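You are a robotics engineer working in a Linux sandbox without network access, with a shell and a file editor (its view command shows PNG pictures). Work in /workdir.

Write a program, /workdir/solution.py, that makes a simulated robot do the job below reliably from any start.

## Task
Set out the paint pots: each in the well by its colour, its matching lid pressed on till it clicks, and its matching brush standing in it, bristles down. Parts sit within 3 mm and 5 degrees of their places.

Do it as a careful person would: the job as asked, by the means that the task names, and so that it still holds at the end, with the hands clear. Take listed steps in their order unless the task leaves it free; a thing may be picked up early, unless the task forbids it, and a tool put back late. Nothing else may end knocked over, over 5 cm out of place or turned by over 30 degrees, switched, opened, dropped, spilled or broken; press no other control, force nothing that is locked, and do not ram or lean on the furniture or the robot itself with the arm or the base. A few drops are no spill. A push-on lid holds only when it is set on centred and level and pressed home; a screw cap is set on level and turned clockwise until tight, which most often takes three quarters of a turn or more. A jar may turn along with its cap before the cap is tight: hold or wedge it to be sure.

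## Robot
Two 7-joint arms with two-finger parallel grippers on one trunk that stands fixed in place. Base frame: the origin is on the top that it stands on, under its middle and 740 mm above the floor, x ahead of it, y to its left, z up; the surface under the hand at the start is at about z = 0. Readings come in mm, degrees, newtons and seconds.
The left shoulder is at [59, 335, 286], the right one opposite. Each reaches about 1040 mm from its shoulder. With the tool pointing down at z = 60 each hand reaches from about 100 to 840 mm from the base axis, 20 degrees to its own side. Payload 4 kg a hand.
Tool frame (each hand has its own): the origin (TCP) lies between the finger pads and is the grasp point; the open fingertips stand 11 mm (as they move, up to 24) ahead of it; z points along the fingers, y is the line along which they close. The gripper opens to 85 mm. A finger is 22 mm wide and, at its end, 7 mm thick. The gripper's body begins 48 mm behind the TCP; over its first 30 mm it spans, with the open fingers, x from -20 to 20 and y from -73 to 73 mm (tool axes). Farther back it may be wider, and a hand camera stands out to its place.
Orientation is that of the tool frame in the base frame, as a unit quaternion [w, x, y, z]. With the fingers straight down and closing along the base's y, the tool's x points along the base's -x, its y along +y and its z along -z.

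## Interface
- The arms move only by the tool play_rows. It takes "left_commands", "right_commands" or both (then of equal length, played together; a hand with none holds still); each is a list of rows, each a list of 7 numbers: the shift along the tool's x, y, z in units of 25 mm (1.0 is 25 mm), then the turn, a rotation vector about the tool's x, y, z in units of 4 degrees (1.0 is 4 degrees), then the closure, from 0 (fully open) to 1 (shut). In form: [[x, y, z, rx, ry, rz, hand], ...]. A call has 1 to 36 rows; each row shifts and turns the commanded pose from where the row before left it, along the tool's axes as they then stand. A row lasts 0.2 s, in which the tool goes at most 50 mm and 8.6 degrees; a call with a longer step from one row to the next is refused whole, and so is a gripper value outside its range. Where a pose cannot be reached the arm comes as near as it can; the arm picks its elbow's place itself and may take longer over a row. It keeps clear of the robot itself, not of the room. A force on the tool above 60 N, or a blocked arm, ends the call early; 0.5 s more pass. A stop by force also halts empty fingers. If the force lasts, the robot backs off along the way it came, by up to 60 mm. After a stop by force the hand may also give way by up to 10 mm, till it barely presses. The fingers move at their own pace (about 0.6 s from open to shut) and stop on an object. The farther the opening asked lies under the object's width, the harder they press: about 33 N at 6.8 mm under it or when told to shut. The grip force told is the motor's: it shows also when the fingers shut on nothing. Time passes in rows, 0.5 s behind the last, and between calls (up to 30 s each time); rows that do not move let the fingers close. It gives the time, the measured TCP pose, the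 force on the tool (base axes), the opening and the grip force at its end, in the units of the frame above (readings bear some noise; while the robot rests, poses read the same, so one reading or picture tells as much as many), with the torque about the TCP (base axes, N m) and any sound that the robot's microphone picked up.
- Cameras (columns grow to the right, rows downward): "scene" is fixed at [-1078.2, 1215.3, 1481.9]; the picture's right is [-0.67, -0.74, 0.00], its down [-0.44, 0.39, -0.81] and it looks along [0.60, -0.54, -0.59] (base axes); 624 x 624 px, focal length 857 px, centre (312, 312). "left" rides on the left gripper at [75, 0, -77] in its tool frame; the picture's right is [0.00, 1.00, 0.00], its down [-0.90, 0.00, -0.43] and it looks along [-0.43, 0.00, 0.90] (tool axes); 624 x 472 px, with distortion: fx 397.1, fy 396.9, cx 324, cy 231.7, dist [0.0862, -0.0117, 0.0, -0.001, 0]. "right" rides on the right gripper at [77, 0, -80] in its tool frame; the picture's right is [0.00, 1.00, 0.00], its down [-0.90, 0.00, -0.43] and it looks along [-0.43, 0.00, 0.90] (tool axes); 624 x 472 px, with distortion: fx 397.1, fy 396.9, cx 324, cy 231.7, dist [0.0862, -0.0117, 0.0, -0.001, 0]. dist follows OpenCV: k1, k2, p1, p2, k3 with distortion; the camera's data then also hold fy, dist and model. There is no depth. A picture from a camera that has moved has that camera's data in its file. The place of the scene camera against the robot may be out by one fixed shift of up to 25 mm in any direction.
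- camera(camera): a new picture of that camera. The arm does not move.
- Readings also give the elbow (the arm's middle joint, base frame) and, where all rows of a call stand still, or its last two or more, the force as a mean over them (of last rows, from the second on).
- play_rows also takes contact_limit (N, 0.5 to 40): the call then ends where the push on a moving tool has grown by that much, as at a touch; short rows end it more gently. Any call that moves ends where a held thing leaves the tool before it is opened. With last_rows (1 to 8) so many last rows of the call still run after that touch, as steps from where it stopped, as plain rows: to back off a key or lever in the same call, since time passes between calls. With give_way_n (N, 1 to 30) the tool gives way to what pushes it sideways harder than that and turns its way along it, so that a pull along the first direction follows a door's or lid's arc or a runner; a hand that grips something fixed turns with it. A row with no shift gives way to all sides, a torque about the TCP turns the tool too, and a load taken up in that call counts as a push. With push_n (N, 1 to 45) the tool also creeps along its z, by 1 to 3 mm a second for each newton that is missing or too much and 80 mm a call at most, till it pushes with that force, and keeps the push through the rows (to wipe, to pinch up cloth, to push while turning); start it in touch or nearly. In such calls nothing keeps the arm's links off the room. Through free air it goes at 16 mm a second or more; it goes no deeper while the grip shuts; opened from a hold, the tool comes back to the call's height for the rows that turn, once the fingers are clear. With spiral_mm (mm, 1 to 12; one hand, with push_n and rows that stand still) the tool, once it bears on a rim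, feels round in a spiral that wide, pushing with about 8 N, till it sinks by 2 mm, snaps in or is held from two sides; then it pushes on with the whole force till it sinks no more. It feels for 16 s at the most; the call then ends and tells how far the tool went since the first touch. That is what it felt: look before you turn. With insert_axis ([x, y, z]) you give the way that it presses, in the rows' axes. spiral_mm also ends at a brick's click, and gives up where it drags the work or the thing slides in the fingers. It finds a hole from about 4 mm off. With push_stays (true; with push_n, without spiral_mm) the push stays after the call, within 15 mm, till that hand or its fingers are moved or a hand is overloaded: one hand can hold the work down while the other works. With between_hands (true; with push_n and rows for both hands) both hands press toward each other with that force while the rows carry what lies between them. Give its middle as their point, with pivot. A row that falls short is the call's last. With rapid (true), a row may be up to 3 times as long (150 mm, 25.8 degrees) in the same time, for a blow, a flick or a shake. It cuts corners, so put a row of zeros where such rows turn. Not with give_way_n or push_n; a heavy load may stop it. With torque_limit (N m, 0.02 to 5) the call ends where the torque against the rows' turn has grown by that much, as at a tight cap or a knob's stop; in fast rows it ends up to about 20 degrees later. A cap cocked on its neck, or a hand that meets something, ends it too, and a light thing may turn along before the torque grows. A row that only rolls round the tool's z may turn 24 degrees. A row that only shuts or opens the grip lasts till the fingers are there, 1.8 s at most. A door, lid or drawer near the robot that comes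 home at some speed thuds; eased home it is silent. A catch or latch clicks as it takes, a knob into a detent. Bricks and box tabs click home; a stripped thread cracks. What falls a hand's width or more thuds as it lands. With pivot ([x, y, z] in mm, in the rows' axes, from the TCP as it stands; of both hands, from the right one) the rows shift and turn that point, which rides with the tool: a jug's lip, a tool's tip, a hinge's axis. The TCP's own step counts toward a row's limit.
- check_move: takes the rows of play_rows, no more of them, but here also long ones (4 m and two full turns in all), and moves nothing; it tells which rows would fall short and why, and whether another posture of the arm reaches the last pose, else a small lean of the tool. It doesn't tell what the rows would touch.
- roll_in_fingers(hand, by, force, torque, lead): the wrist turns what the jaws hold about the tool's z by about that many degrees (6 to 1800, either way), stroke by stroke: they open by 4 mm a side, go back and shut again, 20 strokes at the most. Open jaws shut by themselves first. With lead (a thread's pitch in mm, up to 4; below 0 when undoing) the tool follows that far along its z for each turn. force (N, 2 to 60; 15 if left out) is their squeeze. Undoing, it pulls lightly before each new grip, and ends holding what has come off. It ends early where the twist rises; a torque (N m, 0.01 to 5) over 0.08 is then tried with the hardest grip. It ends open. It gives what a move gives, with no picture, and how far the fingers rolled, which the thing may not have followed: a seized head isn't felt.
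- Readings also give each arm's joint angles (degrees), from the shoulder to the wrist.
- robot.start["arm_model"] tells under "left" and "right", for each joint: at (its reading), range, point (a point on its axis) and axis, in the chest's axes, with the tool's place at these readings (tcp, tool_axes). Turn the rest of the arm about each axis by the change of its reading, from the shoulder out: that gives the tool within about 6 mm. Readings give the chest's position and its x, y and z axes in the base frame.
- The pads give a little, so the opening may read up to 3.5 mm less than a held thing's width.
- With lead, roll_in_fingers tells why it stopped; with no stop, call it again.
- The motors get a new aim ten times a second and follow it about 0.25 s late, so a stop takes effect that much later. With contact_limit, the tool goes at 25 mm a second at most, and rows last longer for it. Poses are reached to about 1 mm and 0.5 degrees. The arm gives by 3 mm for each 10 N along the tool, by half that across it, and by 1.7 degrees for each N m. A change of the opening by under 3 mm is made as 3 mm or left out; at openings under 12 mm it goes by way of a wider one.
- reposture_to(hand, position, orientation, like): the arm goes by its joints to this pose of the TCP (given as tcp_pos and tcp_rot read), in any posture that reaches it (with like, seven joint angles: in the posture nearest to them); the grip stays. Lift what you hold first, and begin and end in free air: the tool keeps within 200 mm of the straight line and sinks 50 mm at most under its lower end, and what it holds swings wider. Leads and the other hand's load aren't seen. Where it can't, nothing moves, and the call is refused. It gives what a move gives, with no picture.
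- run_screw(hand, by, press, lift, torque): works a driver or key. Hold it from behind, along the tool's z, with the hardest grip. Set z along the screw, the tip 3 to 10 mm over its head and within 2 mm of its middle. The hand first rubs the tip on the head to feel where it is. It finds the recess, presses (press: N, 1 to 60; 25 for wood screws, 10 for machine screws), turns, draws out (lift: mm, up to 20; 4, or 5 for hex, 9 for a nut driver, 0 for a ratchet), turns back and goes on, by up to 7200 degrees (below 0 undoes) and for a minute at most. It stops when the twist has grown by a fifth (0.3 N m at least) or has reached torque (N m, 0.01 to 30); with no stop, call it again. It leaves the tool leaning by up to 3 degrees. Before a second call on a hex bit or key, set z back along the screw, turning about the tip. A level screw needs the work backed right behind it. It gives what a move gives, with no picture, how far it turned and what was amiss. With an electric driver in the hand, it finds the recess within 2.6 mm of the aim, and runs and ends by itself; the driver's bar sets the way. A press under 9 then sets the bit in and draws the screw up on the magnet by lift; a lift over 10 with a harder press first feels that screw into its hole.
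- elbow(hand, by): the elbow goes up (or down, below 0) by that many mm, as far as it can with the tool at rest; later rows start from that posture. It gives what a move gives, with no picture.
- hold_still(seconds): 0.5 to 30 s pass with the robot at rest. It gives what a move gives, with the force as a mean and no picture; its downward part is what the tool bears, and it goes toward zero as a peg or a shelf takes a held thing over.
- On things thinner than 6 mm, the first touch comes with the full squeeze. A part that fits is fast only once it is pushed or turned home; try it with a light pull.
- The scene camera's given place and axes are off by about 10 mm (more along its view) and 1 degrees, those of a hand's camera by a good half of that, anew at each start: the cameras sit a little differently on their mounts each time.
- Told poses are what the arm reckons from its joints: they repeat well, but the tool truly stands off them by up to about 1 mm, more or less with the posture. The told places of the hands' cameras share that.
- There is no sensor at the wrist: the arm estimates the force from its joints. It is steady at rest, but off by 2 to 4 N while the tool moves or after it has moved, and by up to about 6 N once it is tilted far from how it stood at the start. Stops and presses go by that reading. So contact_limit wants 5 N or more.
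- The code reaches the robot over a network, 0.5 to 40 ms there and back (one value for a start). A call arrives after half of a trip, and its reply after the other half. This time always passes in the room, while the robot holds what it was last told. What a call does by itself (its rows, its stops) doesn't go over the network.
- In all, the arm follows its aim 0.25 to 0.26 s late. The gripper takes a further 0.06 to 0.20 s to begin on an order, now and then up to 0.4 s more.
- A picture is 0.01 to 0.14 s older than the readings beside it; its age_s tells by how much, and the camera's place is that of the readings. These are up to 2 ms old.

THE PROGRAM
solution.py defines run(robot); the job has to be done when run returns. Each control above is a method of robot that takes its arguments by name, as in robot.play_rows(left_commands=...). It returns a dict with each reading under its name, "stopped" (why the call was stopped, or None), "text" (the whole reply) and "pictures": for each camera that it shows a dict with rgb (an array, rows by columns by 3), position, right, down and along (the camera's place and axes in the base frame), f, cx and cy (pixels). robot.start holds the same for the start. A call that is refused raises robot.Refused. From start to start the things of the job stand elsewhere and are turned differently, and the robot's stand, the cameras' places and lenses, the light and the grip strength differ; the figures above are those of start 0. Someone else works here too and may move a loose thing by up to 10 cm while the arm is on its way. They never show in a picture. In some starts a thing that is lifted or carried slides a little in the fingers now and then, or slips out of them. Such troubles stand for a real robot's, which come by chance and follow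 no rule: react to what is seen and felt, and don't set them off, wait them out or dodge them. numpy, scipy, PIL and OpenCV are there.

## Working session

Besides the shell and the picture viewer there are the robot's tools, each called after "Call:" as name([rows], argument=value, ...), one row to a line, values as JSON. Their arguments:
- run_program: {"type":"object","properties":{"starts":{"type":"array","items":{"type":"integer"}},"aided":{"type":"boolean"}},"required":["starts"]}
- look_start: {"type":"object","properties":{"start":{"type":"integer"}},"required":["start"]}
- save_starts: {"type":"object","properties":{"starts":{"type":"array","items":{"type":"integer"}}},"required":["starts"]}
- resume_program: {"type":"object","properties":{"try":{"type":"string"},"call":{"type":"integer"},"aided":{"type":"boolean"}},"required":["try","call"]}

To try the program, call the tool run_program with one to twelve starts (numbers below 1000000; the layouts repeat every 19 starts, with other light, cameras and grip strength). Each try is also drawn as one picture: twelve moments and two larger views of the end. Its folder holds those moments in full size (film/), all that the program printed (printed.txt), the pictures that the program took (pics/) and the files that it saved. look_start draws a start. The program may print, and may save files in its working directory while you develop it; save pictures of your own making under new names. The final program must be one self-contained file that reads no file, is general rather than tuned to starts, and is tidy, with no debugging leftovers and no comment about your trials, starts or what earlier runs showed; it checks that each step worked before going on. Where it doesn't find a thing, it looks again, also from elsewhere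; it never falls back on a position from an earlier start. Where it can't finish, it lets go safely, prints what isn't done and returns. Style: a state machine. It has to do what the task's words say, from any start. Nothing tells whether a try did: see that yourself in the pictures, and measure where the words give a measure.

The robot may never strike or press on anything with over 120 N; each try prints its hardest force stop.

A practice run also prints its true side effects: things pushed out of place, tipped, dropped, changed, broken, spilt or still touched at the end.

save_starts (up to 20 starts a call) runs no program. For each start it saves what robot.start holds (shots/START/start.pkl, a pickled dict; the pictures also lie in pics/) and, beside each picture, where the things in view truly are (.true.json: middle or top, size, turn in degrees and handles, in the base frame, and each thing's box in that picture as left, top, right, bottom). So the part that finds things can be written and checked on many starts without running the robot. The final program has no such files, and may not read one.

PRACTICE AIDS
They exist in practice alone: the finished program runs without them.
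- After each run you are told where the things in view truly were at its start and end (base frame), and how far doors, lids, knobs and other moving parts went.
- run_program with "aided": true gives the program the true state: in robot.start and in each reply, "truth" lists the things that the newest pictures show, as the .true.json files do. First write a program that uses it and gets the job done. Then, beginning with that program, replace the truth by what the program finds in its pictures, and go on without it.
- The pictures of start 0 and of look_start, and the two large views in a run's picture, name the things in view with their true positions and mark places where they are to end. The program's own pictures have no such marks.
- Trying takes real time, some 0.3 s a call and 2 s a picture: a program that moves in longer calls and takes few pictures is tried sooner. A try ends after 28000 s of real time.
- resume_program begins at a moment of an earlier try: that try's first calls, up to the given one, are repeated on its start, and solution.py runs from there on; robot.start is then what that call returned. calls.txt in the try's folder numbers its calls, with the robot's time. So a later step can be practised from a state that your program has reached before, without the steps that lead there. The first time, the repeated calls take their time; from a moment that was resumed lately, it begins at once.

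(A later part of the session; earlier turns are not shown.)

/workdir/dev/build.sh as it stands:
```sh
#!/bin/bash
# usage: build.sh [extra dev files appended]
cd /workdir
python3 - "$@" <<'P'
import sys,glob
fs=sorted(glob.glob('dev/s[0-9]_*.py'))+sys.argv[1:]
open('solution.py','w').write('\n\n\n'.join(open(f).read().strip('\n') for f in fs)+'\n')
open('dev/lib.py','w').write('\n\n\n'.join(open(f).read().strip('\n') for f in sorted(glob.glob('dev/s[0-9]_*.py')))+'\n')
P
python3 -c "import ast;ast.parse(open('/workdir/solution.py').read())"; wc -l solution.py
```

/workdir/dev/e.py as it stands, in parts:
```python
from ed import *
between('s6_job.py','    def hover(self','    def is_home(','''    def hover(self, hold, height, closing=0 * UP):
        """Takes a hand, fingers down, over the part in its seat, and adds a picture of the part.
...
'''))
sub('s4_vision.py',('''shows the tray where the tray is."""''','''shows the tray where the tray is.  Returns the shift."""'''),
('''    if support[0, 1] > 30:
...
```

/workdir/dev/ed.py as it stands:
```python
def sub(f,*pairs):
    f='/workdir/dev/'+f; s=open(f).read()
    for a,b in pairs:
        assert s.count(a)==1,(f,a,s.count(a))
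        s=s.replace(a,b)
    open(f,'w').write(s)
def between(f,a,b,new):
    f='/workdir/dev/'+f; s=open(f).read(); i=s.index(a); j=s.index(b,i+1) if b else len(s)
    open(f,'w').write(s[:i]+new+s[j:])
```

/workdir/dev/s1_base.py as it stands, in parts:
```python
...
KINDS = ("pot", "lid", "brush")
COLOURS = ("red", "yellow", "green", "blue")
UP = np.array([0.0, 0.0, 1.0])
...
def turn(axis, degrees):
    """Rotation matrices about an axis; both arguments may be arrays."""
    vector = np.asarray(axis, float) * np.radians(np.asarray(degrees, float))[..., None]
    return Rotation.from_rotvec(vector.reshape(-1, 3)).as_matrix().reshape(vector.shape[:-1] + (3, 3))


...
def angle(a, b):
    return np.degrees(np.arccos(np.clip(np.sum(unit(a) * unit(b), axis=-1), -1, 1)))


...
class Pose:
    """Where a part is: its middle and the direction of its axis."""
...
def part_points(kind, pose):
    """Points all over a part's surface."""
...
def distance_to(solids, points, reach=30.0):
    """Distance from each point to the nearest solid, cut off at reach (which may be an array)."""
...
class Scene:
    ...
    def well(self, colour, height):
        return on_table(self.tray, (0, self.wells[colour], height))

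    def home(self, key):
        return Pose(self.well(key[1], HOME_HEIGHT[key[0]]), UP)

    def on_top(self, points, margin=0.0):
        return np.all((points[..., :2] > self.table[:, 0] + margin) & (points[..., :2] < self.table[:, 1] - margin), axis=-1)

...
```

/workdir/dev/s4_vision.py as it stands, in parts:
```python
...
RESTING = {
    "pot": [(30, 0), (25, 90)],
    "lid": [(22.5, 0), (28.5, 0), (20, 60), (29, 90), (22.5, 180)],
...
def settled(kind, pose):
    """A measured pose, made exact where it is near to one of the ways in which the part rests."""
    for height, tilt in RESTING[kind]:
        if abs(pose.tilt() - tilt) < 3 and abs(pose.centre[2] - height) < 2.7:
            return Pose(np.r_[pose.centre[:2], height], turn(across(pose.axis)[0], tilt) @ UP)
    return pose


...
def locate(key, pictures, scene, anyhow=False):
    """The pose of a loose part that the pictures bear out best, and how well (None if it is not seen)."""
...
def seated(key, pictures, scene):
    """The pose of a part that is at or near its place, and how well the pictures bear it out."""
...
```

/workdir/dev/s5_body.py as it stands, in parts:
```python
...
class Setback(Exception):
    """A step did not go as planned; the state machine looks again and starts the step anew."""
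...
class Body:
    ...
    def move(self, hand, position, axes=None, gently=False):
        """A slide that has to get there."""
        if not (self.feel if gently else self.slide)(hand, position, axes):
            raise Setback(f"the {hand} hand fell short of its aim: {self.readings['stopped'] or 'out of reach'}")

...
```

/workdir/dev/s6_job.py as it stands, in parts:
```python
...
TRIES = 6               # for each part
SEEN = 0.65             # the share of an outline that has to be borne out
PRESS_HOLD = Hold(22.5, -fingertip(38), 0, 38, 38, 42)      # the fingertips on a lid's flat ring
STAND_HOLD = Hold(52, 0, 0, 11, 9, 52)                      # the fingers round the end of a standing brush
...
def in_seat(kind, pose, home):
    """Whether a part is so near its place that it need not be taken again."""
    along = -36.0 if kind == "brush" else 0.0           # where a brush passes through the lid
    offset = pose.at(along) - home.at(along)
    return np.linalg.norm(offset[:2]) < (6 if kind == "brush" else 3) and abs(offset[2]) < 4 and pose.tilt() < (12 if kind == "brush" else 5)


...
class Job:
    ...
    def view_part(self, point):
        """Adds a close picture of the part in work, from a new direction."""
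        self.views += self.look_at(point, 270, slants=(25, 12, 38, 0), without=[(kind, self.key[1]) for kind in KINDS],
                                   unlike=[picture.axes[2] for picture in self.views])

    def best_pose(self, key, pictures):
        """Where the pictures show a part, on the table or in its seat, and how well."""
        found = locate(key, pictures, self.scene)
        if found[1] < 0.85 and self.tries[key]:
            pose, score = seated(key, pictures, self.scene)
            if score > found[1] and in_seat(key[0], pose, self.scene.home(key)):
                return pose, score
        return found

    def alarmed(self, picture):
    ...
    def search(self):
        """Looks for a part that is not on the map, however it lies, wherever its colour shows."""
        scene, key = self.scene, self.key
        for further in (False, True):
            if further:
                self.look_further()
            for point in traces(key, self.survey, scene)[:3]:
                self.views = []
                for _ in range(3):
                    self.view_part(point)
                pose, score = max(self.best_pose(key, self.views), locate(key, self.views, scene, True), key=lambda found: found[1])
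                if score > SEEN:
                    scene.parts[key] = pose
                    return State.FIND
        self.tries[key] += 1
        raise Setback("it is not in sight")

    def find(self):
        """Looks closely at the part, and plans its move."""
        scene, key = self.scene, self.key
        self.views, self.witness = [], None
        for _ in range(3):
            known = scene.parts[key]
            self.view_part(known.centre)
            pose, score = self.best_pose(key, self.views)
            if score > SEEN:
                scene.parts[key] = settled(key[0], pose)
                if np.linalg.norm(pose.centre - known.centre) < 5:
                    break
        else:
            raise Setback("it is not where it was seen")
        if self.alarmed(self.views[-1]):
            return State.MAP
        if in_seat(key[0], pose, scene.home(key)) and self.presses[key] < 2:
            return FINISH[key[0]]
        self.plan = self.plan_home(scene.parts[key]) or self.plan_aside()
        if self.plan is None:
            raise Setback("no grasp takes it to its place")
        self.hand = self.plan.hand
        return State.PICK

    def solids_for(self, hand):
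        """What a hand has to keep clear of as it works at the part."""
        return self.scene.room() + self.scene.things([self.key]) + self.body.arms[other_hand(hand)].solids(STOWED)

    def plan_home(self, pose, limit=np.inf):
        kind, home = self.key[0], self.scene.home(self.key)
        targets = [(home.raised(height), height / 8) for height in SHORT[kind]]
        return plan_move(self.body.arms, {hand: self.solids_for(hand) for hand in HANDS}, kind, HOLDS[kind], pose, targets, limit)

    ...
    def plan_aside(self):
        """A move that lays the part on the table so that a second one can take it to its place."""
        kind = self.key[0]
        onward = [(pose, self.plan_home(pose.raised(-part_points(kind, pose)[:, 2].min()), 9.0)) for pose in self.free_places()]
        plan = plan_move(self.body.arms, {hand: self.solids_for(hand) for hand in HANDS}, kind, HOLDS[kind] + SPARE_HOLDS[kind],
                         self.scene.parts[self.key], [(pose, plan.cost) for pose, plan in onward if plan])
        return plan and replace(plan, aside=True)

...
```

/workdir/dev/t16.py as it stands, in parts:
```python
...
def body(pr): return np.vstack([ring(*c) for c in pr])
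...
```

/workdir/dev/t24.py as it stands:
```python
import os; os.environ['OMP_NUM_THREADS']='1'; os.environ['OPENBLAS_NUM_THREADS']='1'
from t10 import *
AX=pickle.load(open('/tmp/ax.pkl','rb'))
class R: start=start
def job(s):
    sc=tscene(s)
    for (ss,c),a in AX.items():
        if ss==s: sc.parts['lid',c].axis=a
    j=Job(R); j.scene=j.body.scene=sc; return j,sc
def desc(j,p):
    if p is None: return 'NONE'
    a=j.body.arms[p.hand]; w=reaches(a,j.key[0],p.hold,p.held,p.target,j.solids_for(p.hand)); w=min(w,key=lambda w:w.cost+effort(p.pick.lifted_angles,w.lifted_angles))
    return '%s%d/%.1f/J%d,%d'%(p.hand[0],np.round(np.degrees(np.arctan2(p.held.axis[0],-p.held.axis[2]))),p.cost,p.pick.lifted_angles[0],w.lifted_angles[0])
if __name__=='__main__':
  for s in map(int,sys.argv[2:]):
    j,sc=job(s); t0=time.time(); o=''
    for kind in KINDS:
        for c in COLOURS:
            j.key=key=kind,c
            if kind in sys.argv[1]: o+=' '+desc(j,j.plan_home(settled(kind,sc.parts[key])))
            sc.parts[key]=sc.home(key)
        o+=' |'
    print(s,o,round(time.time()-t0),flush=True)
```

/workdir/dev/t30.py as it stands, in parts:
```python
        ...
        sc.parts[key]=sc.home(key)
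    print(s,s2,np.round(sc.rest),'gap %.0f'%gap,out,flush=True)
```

```bash
cd /workdir/dev; python3 - <<'E'
from ed import *
sub('s4_vision.py',('''    "pot": [(30, 0), (25, 90)],''','''    "pot": [(30, 0), (25, 90), (30, 180)],'''))
sub('s6_job.py',
('''SEEN = 0.65             # the share of an outline that has to be borne out
''','''SEEN, SURE = 0.65, 0.8  # the shares of an outline that have to be borne out, and that leave no doubt
'''),
('''    def best_pose(self, key, pictures):
        """Where the pictures show a part, on the table or in its seat, and how well."""
        found = locate(key, pictures, self.scene)
        if found[1] < 0.85 and self.tries[key]:
            pose, score = seated(key, pictures, self.scene)
            if score > found[1] and in_seat(key[0], pose, self.scene.home(key)):
                return pose, score
        return found
''','''    def best_pose(self, key, pictures, anyhow=False):
        """Where the pictures show a part, and how well: at rest, in its seat, or anyhow, as after a fall."""
        found = [locate(key, pictures, self.scene)]
        if found[0][1] < 0.85 and self.tries[key]:
            pose, score = seated(key, pictures, self.scene)
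            if score > 0 and in_seat(key[0], pose, self.scene.home(key)):
                found.append((pose, score))
        if anyhow and all(score < SURE for _, score in found):
            found.append(locate(key, pictures, self.scene, anyhow))
        return max(found, key=lambda result: result[1])
'''),
('''                pose, score = max(self.best_pose(key, self.views), locate(key, self.views, scene, True), key=lambda found: found[1])
''','''                pose, score = self.best_pose(key, self.views, anyhow=True)
'''),
('''        """Looks closely at the part, and plans its move."""
        scene, key = self.scene, self.key
        self.views, self.witness = [], None
        for _ in range(3):
            known = scene.parts[key]
            self.view_part(known.centre)
            pose, score = self.best_pose(key, self.views)
            if score > SEEN:
                scene.parts[key] = settled(key[0], pose)
                if np.linalg.norm(pose.centre - known.centre) < 5:
                    break
        else:
            raise Setback("it is not where it was seen")
''','''        """Looks closely at the part, from more sides if there is any doubt, and plans its move."""
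        scene, key = self.scene, self.key
        self.views, self.witness = [], None
        for count in range(1, 5):
            known = scene.parts[key]
            self.view_part(known.centre)
            pose, score = self.best_pose(key, self.views, anyhow=count == 3)
            if score > SEEN:
                scene.parts[key] = settled(key[0], pose)
                steady = np.linalg.norm(pose.centre - known.centre) < 5 and angle(pose.axis, known.axis) < 10
                if steady and (count >= 3 or (score > SURE and count >= min(self.tries[key], 2))):
                    break
        else:
            raise Setback("it is not where it was seen")
'''))
E
./build.sh dev/dbg.py dev/x2.py; cat > t31.py <<'E'
from t24 import *
rng=np.random.default_rng(int(sys.argv[1]))
for kind,z,tilt in [('lid',22.5,180),('lid',22.5,180),('pot',30,180),('pot',25,90),('pot',25,90),('pot',25,90),('brush',5.5,90),('brush',5.5,90),('lid',29,90)]:
    s=rng.integers(19); j,sc=job(s); t0=time.time(); j.key=key=kind,'green'
    for k in KINDS[:KINDS.index(kind)]:
        for cc in COLOURS: sc.parts[k,cc]=sc.home((k,cc))
    while 1:
        p=Pose(np.array([rng.uniform(120,560),rng.uniform(-450,450),z]),turn(UP,rng.uniform(0,360))@turn([0,1,0],tilt)@UP)
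        g=distance_to(j.solids_for('left')[1:]+[j.body.arms['left'].column],part_points(kind,p),200.).min()
        if g>3 and sc.on_top(p.centre,50): break
    sc.parts[key]=p; a=j.plan_home(p); b=None if a else j.plan_aside()
    print(s,kind,tilt,np.round(p.centre[:2]),'gap %.0f'%g,desc(j,a),desc(j,b) if not a else '',b and (b.hold.along,b.hold.depth,round(b.target.tilt())),round(time.time()-t0),flush=True)
E
(python3 t31.py 0 > /tmp/a1 2>&1 &  python3 t31.py 1 > /tmp/a2 2>&1; wait); cat /tmp/a1 /tmp/a2
```

```text
2037 solution.py
16 lid 180 [ 239. -413.] gap 34 NONE NONE None 32
12 lid 180 [478. 371.] gap 139 NONE NONE None 30
18 pot 180 [ 441. -292.] gap 61 NONE l-105/12.0/J79,-16 (-20, -6, 90) 19
13 pot 90 [405. 104.] gap 14 r75/7.7/J60,139  None 1
8 pot 90 [334. 351.] gap 18 NONE l45/5.2/J6,49 (20, -16, 0) 17
18 pot 90 [157. 299.] gap 14 r-30/3.8/J61,75  None 0
6 brush 90 [186. -45.] gap 36 l90/6.1/J72,32  None 1
4 brush 90 [ 221. -403.] gap 10 l-90/5.8/J78,32  None 0
18 lid 90 [160.  72.] gap 16 r60/8.2/J97,0  None 1
8 lid 180 [ 538. -320.] gap 9 NONE NONE None 28
9 lid 180 [179. -87.] gap 43 NONE NONE None 28
9 pot 180 [552. 415.] gap 100 NONE r-105/10.6/J42,-10 (-20, -6, 90) 19
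4 pot 90 [394. 249.] gap 106 r-30/3.6/J74,50  None 1
14 pot 90 [137.  26.] gap 43 NONE r75/8.4/J88,50 (20, -16, 0) 21
17 pot 90 [147. 127.] gap 65 r-45/4.6/J47,84  None 1
4 brush 90 [234. 306.] gap 45 r-90/5.7/J77,77  None 0
11 brush 90 [345. 228.] gap 160 r90/6.6/J63,-47  None 1
10 lid 90 [421. 258.] gap 22 l-30/5.1/J-25,77  None 1
```

```bash
cd /workdir; ls; ls dev; wc -l dev/s*.py; cat dev/build.sh; cat dev/s1_base.py dev/s2_arm.py
```

```text
dev
pics
runs
shots
solution.py
start0
v
ba0.py
base0.py
build.sh
c1.py
dbg.py
e.py
ed.py
fake.py
kin0.py
kin1.py
ld.py
lib.py
mont.py
ov.py
p1.py
p2.py
p3.py
p4.py
p5.py
res.py
rl.py
s1_base.py
s2_arm.py
s3_plan.py
s4_vision.py
s5_body.py
s6_job.py
sm.py
snap.py
t1.py
t10.py
t11.py
t12.py
t13.py
t14.py
t15.py
t16.py
t17.py
t18.py
t19.py
t2.py
t20.py
t21.py
t22.py
t23.py
t24.py
t25.py
t26.py
t27.py
t28.py
t29.py
t3.py
t30.py
t31.py
t4.py
t5.py
t6.py
t6b.py
t7.py
t8.py
t9.py
tab.py
truth.py
u.py
x1.py
x2.py
  250 dev/s1_base.py
  151 dev/s2_arm.py
  208 dev/s3_plan.py
  543 dev/s4_vision.py
  206 dev/s5_body.py
  541 dev/s6_job.py
   17 dev/sm.py
    8 dev/snap.py
 1924 total
#!/bin/bash
# usage: build.sh [extra dev files appended]
cd /workdir
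python3 - "$@" <<'P'
import sys,glob
fs=sorted(glob.glob('dev/s[0-9]_*.py'))+sys.argv[1:]
open('solution.py','w').write('\n\n\n'.join(open(f).read().strip('\n') for f in fs)+'\n')
open('dev/lib.py','w').write('\n\n\n'.join(open(f).read().strip('\n') for f in sorted(glob.glob('dev/s[0-9]_*.py')))+'\n')
P
python3 -c "import ast;ast.parse(open('/workdir/solution.py').read())"; wc -l solution.py
"""Set out the paint pots: pots into their wells, lids pressed on, brushes stood in them.

The hand cameras are calibrated on the tray and map the table.  Each part is then found, picked
with a grasp that is planned together with its placement, measured in the fingers, placed and
checked.  The state machine that does this is the class Job at the end of the file.
Lengths are in mm and angles in degrees, in the robot's base frame.
"""
from collections import Counter
from contextlib import suppress
from dataclasses import dataclass, field, replace
from enum import Enum, auto
from itertools import combinations, product, takewhile

import cv2
import numpy as np
from scipy.sparse.csgraph import dijkstra
from scipy.spatial.transform import Rotation

HANDS = ("left", "right")
KINDS = ("pot", "lid", "brush")
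COLOURS = ("red", "yellow", "green", "blue")
UP = np.array([0.0, 0.0, 1.0])

# ---------------------------------------------------------------- dimensions of the paint set

TRAY_TOP, WELL_FLOOR, WELL_RADIUS, WELL_PITCH = 28.0, 8.0, 25.4, 80.0
TRAY_NEAR, TRAY_FAR, TRAY_HALF = -60.0, 40.0, 165.0     # the tray's sides, from the row of wells
DOT_OFFSET, DOT_SIZE = -44.0, (10.5, 17.0)              # the colour spot beside each well
BLOCK_SIZE = (70.0, 320.0, 38.0)
REST_SIZE, REST_PLATE, REST_RAIL = (110.0, 200.0, 26.0), 6.0, 45.0
LEAFLET_HALF, LEAFLET_HIGH, LEAFLET_LEAN, LEAFLET_DEEP = 210.0, 265.0, 125.0, 195.0

# Every part is turned about one axis, which points up when the part is in its place.  It is
# given as cylinders (from, to, radius) along that axis, measured from the part's middle.
SHAPE = {
    "pot": [(-30.0, 30.0, 25.0)],
    "lid": [(9.5, 22.5, 28.3), (-22.5, 9.5, 8.8)],
    "brush": [(-80.0, 80.0, 5.5)],
}
HOME_HEIGHT = {"pot": WELL_FLOOR + 30.0, "lid": WELL_FLOOR + 42.5, "brush": WELL_FLOOR + 90.0}


# ---------------------------------------------------------------- geometry

def unit(v):
    return v / np.maximum(np.linalg.norm(v, axis=-1, keepdims=True), 1e-9)


def turn(axis, degrees):
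    """Rotation matrices about an axis; both arguments may be arrays."""
    vector = np.asarray(axis, float) * np.radians(np.asarray(degrees, float))[..., None]
    return Rotation.from_rotvec(vector.reshape(-1, 3)).as_matrix().reshape(vector.shape[:-1] + (3, 3))


def apply(matrix, vector):
    return np.einsum("...ij,...j->...i", matrix, vector)


def angle(a, b):
    return np.degrees(np.arccos(np.clip(np.sum(unit(a) * unit(b), axis=-1), -1, 1)))


def across(axis):
    """Two unit vectors square to an axis, the first one level."""
    level = np.cross(UP, axis)
    level = unit(level) if np.linalg.norm(level) > 1e-3 else np.array([0.0, 1.0, 0.0])
    return level, np.cross(axis, level)


def swing(a, b):
    """The least rotation that takes direction a to direction b."""
    normal = np.cross(a, b)
    return turn(unit(normal) if np.linalg.norm(normal) > 1e-9 else across(a)[0], angle(a, b))


def tool_axes(yaw, tilt=0.0):
    """Tool axes with level jaws.  At yaw 0 the camera is on the robot's side; tilt lifts it."""
    return turn(UP, yaw) @ turn([0, 1, 0], tilt) @ np.diag([-1.0, 1.0, -1.0])


def grid(*values):
    """All combinations of the values, one flat array for each."""
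    return [g.ravel() for g in np.meshgrid(*values, indexing="ij")]


@dataclass
class Pose:
    """Where a part is: its middle and the direction of its axis."""
    centre: np.ndarray
    axis: np.ndarray

    def at(self, along):
        return self.centre + along * self.axis

    def raised(self, height):
        return Pose(self.centre + height * UP, self.axis)

    def tilt(self):
        return angle(self.axis, UP)

    def seen_from(self, position, axes):
        return Pose(axes.T @ (self.centre - position), axes.T @ self.axis)

    def carried_to(self, position, axes):
        return Pose(position + axes @ self.centre, axes @ self.axis)


def on_table(place, points):
    """Points given in the frame of a thing that stands at place = (x, y, yaw)."""
    return np.asarray(points, float) @ turn(UP, place[2]).T + [place[0], place[1], 0.0]


class Box:
    def __init__(self, place, low, high):
        low, high = np.array(low, float), np.array(high, float)
        self.axes, self.half = turn(UP, place[2]), (high - low) / 2
        self.centre = on_table(place, (low + high) / 2)
        self.extent = np.abs(self.axes) @ self.half

    def corners(self):
        return self.centre + (np.transpose(grid([-1, 1], [-1, 1], [-1, 1])) * self.half) @ self.axes.T

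    def distance(self, points):
        over = np.abs((points - self.centre) @ self.axes) - self.half
        return np.linalg.norm(np.maximum(over, 0), axis=-1) + np.minimum(over.max(axis=-1), 0)


class Wedge(Box):
    """The leaflet: a box cut off by the leaning front sheet, whose foot is at the place."""

    def __init__(self, place):
        super().__init__(place, (0, -LEAFLET_HALF, 0), (LEAFLET_DEEP, LEAFLET_HALF, LEAFLET_HIGH))
        self.foot = on_table(place, (0, 0, 0))
        self.normal = self.axes @ unit(np.array([-LEAFLET_HIGH, 0, LEAFLET_LEAN]))

    def corners(self):
        corners = super().corners()
        return corners + np.outer(np.maximum((corners - self.foot) @ self.normal, 0) / -(self.normal @ self.axes[:, 0]), self.axes[:, 0])

    def distance(self, points):
        return np.maximum(super().distance(points), (points - self.foot) @ self.normal)


class Cylinder:
    def __init__(self, a, b, radius):
        a, b = np.array(a, float), np.array(b, float)
        self.centre, self.axis, self.radius = (a + b) / 2, unit(b - a), radius
        self.half = np.linalg.norm(b - a) / 2
        self.extent = np.abs(b - a) / 2 + radius

    def distance(self, points):
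        offset = points - self.centre
        along = offset @ self.axis
        radial = np.sqrt(np.maximum(np.sum(offset * offset, axis=-1) - along * along, 0)) - self.radius
        axial = np.abs(along) - self.half
        return np.hypot(np.maximum(radial, 0), np.maximum(axial, 0)) + np.minimum(np.maximum(radial, axial), 0)


class Eased:
    """A solid that is taken to be smaller by a margin."""

    def __init__(self, solid, margin):
        self.solid, self.margin, self.centre, self.extent = solid, margin, solid.centre, solid.extent

    def distance(self, points):
        return self.solid.distance(points) + self.margin


def part_solids(kind, pose):
    return [Cylinder(pose.at(a), pose.at(b), r) for a, b, r in SHAPE[kind]]


def part_points(kind, pose):
    """Points all over a part's surface."""
    u, v = across(pose.axis)
    points = []
    for a, b, r in SHAPE[kind]:
        s, t = grid(np.linspace(a, b, int((b - a) / 12) + 2), np.linspace(0, 2 * np.pi, int(r / 2) + 4, endpoint=False))
        points.append(pose.centre + np.outer(s, pose.axis) + r * (np.outer(np.cos(t), u) + np.outer(np.sin(t), v)))
    return np.vstack(points)


def distance_to(solids, points, reach=30.0):
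    """Distance from each point to the nearest solid, cut off at reach (which may be an array)."""
    flat = points.reshape(-1, 3)
    result = np.broadcast_to(reach, points.shape[:-1]).astype(float).ravel()
    for solid in solids:
        near = np.flatnonzero(np.abs(flat[:, 2] - solid.centre[2]) < solid.extent[2] + result)
        for k in (1, 0):
            near = near[np.abs(flat[near, k] - solid.centre[k]) < solid.extent[k] + result[near]]
        if len(near):
            result[near] = np.minimum(result[near], solid.distance(flat[near]))
    return result.reshape(points.shape[:-1])


@dataclass
class Scene:
    """What is known of the table.  Parts are keyed by (kind, colour)."""
    tray: np.ndarray = None
    block: np.ndarray = None
    rest: np.ndarray = None
    leaflet: np.ndarray = None
    table: np.ndarray = field(default_factory=lambda: np.array([[0.0, 720.0], [-480.0, 480.0]]))    # its x and y bounds
    wells: dict = field(default_factory=dict)       # colour -> offset along the row
    parts: dict = field(default_factory=dict)
    done: set = field(default_factory=set)          # the parts that were seen to be in their places

    def well(self, colour, height):
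        return on_table(self.tray, (0, self.wells[colour], height))

    def home(self, key):
        return Pose(self.well(key[1], HOME_HEIGHT[key[0]]), UP)

    def on_top(self, points, margin=0.0):
        return np.all((points[..., :2] > self.table[:, 0] + margin) & (points[..., :2] < self.table[:, 1] - margin), axis=-1)

    def furniture(self):
        """The solids on the table that are not parts."""
        solids = []
        if self.tray is not None:
            solids.append(Box(self.tray, (TRAY_NEAR, -TRAY_HALF, 0), (TRAY_FAR, TRAY_HALF, TRAY_TOP)))
            solids.append(Box(self.tray, (-22, -TRAY_HALF - 20, 0), (2, TRAY_HALF + 20, 6)))
        if self.block is not None:
            x, y, z = BLOCK_SIZE
            solids.append(Box(self.block, (-x / 2, -y / 2, 0), (x / 2, y / 2, z)))
        if self.rest is not None:
            x, y, z = REST_SIZE
            solids.append(Box(self.rest, (-x / 2, -y / 2, 0), (x / 2, y / 2, REST_PLATE)))
            solids += [Box(self.rest, (s - 5, -y / 2, 0), (s + 5, y / 2, z)) for s in (-REST_RAIL, REST_RAIL)]
        if self.leaflet is not None:
            solids.append(Wedge(self.leaflet))
        return solids

    def part_solids(self, without=()):
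        return [solid for key, pose in self.parts.items() if key not in without for solid in part_solids(key[0], pose)]

    def things(self, without=()):
        return self.furniture() + self.part_solids(without)

    def room(self, floor=0.0):
        """The table (up to the height floor), the walls at two of its edges, and the robot's mast."""
        origin, far = (0, 0, 0), 3000
        solids = [Box(origin, (-far, -far, -far), (far, far, floor)),
                  Box(origin, (-far, -far, 0), (far, self.table[1, 0], far)),
                  Box(origin, (self.table[0, 1], -far, 0), (far, far, far)),
                  Cylinder((0, 0, 0), (0, 0, 100), 52), Box(origin, (-105, -35, 60), (65, 35, 115)),
                  Cylinder((0, 0, 100), (-190, 0, 760), 28), Box(origin, (-260, -90, 720), (-40, 90, 1100))]
        if self.leaflet is None:
            solids.append(Box(origin, (440, -far, 0), (far, far, LEAFLET_HIGH + 10)))
        return solids

# ---------------------------------------------------------------- the arms and their reach

FULL_OPENING = 85.0
CAMERA_PLACE = np.array([76.0, 0.0, -78.0])             # in the tool's axes
EASY_ANGLES = np.array([135.0, 100.0, 135.0, 135.0, 135.0, 96.0, 135.0])
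STOWED = np.array([0.0, -22.0, 0.0, 75.0, 0.0, 85.0, 90.0])
SOFT_GAP = 12.0                                         # clearance beyond which more is no better


def fingertip(opening):
    """How far the fingertips stand ahead of the TCP."""
    return 24.2 - 13.2 * ((opening - 8.0) / 77.0) ** 2


def hand_spheres(opening):
    """The hand and wrist as spheres (x, y, z, radius) in the tool's axes, safety margins included."""
    tip, y = fingertip(opening), opening / 2
    spheres = []
    for side in (-1, 1):
        spheres += [(x, side * (y + t), tip - z, 1.2) for x in (-11, 0, 11) for t in (0, 7) for z in (0, 7, 15, 25, 36)]
        spheres += [(x, side * (y + 13), tip - z, 1.5) for x in (-7, 7) for z in (7, 20, 34)]
        knuckle, link = np.array([y + 21, tip - 50]), np.array([57.0, -64 - 0.28 * opening])
        for x in (-8, 8):
            spheres.append((x, side * (y + 9), tip - 46, 10))
            spheres += [(x, side * a, b, 14) for a, b in np.linspace(knuckle, link, 4)]
        spheres += [(0, side * 20, -68, 23), (0, side * 22, -90, 24), (-42, side * 8, -96, 19), (-42, side * 8, -110, 19)]
        spheres += [(64, side * 11, -151, 22), (64, side * 33, -151, 22)]
    spheres += [(0, 0, -68, 23), (80, 0, -98, 25), (73, 0, -83, 15), (52, 0, -116, 14)]
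    spheres += [(0, 0, z, 45) for z in (-128, -155)] + [(0, 0, z, 52) for z in (-190, -230, -270, -315)]
    return np.array(spheres, float)


class Arm:
    """One arm's kinematics, taken from the robot's own model of it."""

    def __init__(self, start, hand):
        model, chest = start["arm_model"][hand], np.array(start["chest axes"]).T
        origin = np.array(start["chest position"])
        self.side = 1.0 if hand == "left" else -1.0
        self.zero, self.limits = np.array(model["at"]), np.array(model["range"])
        self.points = np.array(model["point"]) @ chest.T + origin
        self.joint_axes = unit(np.array(model["axis"]) @ chest.T)
        self.tcp, self.tool = chest @ model["tcp"] + origin, chest @ np.array(model["tool_axes"]).T
        tcp, self.upright_tool, points, axes = (a[0] for a in self.forward(np.zeros((1, 7))))
        self.signs = np.sign(axes.sum(axis=1))
        self.shoulder = np.array([*points[0, :2], points[1, 2]])
        self.upper, self.fore, self.last = np.diff([points[1, 2], points[3, 2], points[5, 2], tcp[2]])
        self.column = Cylinder(self.shoulder * [1, 1, 0], self.shoulder + 50 * UP, 52)

    def forward(self, angles):
        """TCP, tool axes, joint points and joint axes for each row of joint angles."""
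        rotation, shift = np.tile(np.eye(3), (len(angles), 1, 1)), np.zeros((len(angles), 3))
        points, axes = [], []
        for k in range(7):
            points.append(rotation @ self.points[k] + shift)
            axes.append(rotation @ self.joint_axes[k])
            rotation = rotation @ turn(self.joint_axes[k], angles[:, k] - self.zero[k])
            shift = points[-1] - rotation @ self.points[k]
        return rotation @ self.tcp + shift, rotation @ self.tool, np.stack(points, 1), np.stack(axes, 1)

    def inverse(self, position, axes, swivel, flip):
        """Joint angles (nan if out of reach) with the elbow swung by swivel and the wrist flipped or not."""
        def euler(m, other):
            a, b, c = np.degrees([np.arctan2(m[:, 1, 2], m[:, 0, 2]), np.arccos(np.clip(m[:, 2, 2], -1, 1)),
                                  np.arctan2(m[:, 2, 1], -m[:, 2, 0])])
            other = np.abs(c) > 90 if other is None else other
            return (a + 180 * other + 180) % 360 - 180, np.where(other, -b, b), (c + 180 * other + 180) % 360 - 180

        line = position - self.last * axes[:, :, 2] - self.shoulder
        span, direction = np.linalg.norm(line, axis=1), unit(line)
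        cosine = (span ** 2 - self.upper ** 2 - self.fore ** 2) / (2 * self.upper * self.fore)
        bend = np.degrees(np.arccos(np.clip(cosine, -1, 1)))
        out = apply(turn(direction, swivel), unit(UP - direction * direction[:, 2:]))
        along = (self.upper ** 2 - self.fore ** 2 + span ** 2) / (2 * span)
        z = unit(along[:, None] * direction + np.sqrt(np.maximum(self.upper ** 2 - along ** 2, 1))[:, None] * out)
        y = unit(np.cross(z, direction))
        upper = np.stack([np.cross(y, z), y, z], axis=2)
        wrist = (upper @ turn([0, 1, 0], bend)).transpose(0, 2, 1) @ axes @ self.upright_tool.T
        angles = np.stack([*euler(upper, None), bend, *euler(wrist, flip)], axis=1) * self.signs
        angles[np.abs(cosine) > 1] = np.nan
        return angles

    def follow(self, angles, position, axes):
        """The joint angles for nearby poses, reached with the least motion as the robot does it."""
        for _ in range(4):
            tcp, tool, points, joint_axes = self.forward(angles)
            error = np.hstack([(position - tcp) / 300, Rotation.from_matrix(axes @ tool.transpose(0, 2, 1)).as_rotvec()])
            rate = np.concatenate([np.cross(joint_axes, tcp[:, None] - points) / 300, joint_axes], axis=2)
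            normal = rate.transpose(0, 2, 1) @ rate + 1e-4 * np.eye(6)
            angles = angles + np.degrees(apply(rate, np.linalg.solve(normal, error[..., None])[..., 0]))
        return angles

    def strain(self, angles):
        """The cost of a posture: it grows near joint limits and singular postures."""
        spare = np.minimum(angles - self.limits[:, 0], self.limits[:, 1] - angles)
        cost = np.sum((np.maximum(np.abs(angles) - EASY_ANGLES, 0) / (self.limits[:, 1] - EASY_ANGLES)) ** 2, axis=1) * 4
        cost += (np.maximum(30 - np.abs(angles[:, 5]), 0) / 12) ** 2 + (np.maximum(35 - angles[:, 3], 0) / 12) ** 2
        cost += 0.5 * (angles[:, 5] < 0) + np.abs(angles[:, 2]) / 100
        return np.where(np.all(spare > [6, 6, 6, 2, 6, 4, 6], axis=1), cost, np.inf)

    def solids(self, angles):
        """The arm as an obstacle for the other one."""
        tcp, tool, points, _ = (a[0] for a in self.forward(angles[None]))
        links = [(self.shoulder, points[3], 65), (points[3], points[5], 60), (points[5], tcp + 25 * tool[:, 2], 95)]
        return [self.column] + [Cylinder(a - 45 * unit(b - a), b + 45 * unit(b - a), r) for a, b, r in links]

    def clearance(self, angles, spheres, solids, position=None, axes=None):
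        """The least gap to the solids, and to the arm itself, in each posture (up to SOFT_GAP)."""
        tcp, tool, points, _ = self.forward(angles)
        if position is not None:
            tcp, tool = position, axes
        centres, radii = tcp[:, None] + spheres[:, :3] @ tool.transpose(0, 2, 1), spheres[:, 3]
        gap = (distance_to(solids + [self.column], centres, radii + SOFT_GAP) - radii).min(axis=1)
        shoulder, elbow, wrist = self.shoulder, points[:, 3, None], points[:, 5, None]
        share = np.linspace(0.15, 1, 7)[:, None]
        links = np.concatenate([shoulder + share * (elbow - shoulder), elbow + share[:-1] * (wrist - elbow)], axis=1)
        thick = np.array([68.0] * 5 + [78.0] * 3 + [64.0] * 5)
        gap = np.minimum(gap, (distance_to(solids, links, thick + SOFT_GAP) - thick).min(axis=1))
        offset, direction = centres - shoulder, unit(elbow - shoulder)
        along = np.clip(np.sum(offset * direction, axis=2), 0, self.upper)
        return np.minimum(gap, (np.linalg.norm(offset - along[..., None] * direction, axis=2) - radii - 55).min(axis=1))

    def postures(self, position, axes, spheres, solids):
        """The best posture for each pose, and its cost (infinite where there is none)."""
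        count = len(position)
        best, cost = np.zeros((count, 7)), np.full(count, np.inf)
        for swivel in (0.0, -18.0, 18.0, -36.0, 36.0):
            for flip in (False, True):
                todo = np.flatnonzero(cost > abs(swivel) / 20 + 0.5 * flip)
                if not len(todo):
                    continue
                angles = self.inverse(position[todo], axes[todo], np.full(len(todo), swivel), flip)
                trial = self.strain(np.nan_to_num(angles, nan=999.0)) + abs(swivel) / 30
                keep = trial < cost[todo]
                todo, angles, trial = todo[keep], angles[keep], trial[keep]
                if len(todo):
                    trial += crowding(self.clearance(angles, spheres, solids, position[todo], axes[todo]))
                    keep = trial < cost[todo]
                    best[todo[keep]], cost[todo[keep]] = angles[keep], trial[keep]
        return best, cost


def crowding(gap):
    return np.where(gap < 0, np.inf, 1.5 * (1 - gap / SOFT_GAP) ** 2)


def hand_clearance(position, axes, spheres, solids):
    centres, radii = position[:, None] + spheres[:, :3] @ axes.transpose(0, 2, 1), spheres[:, 3]
    return (distance_to(solids, centres, radii + SOFT_GAP) - radii).min(axis=1)
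```

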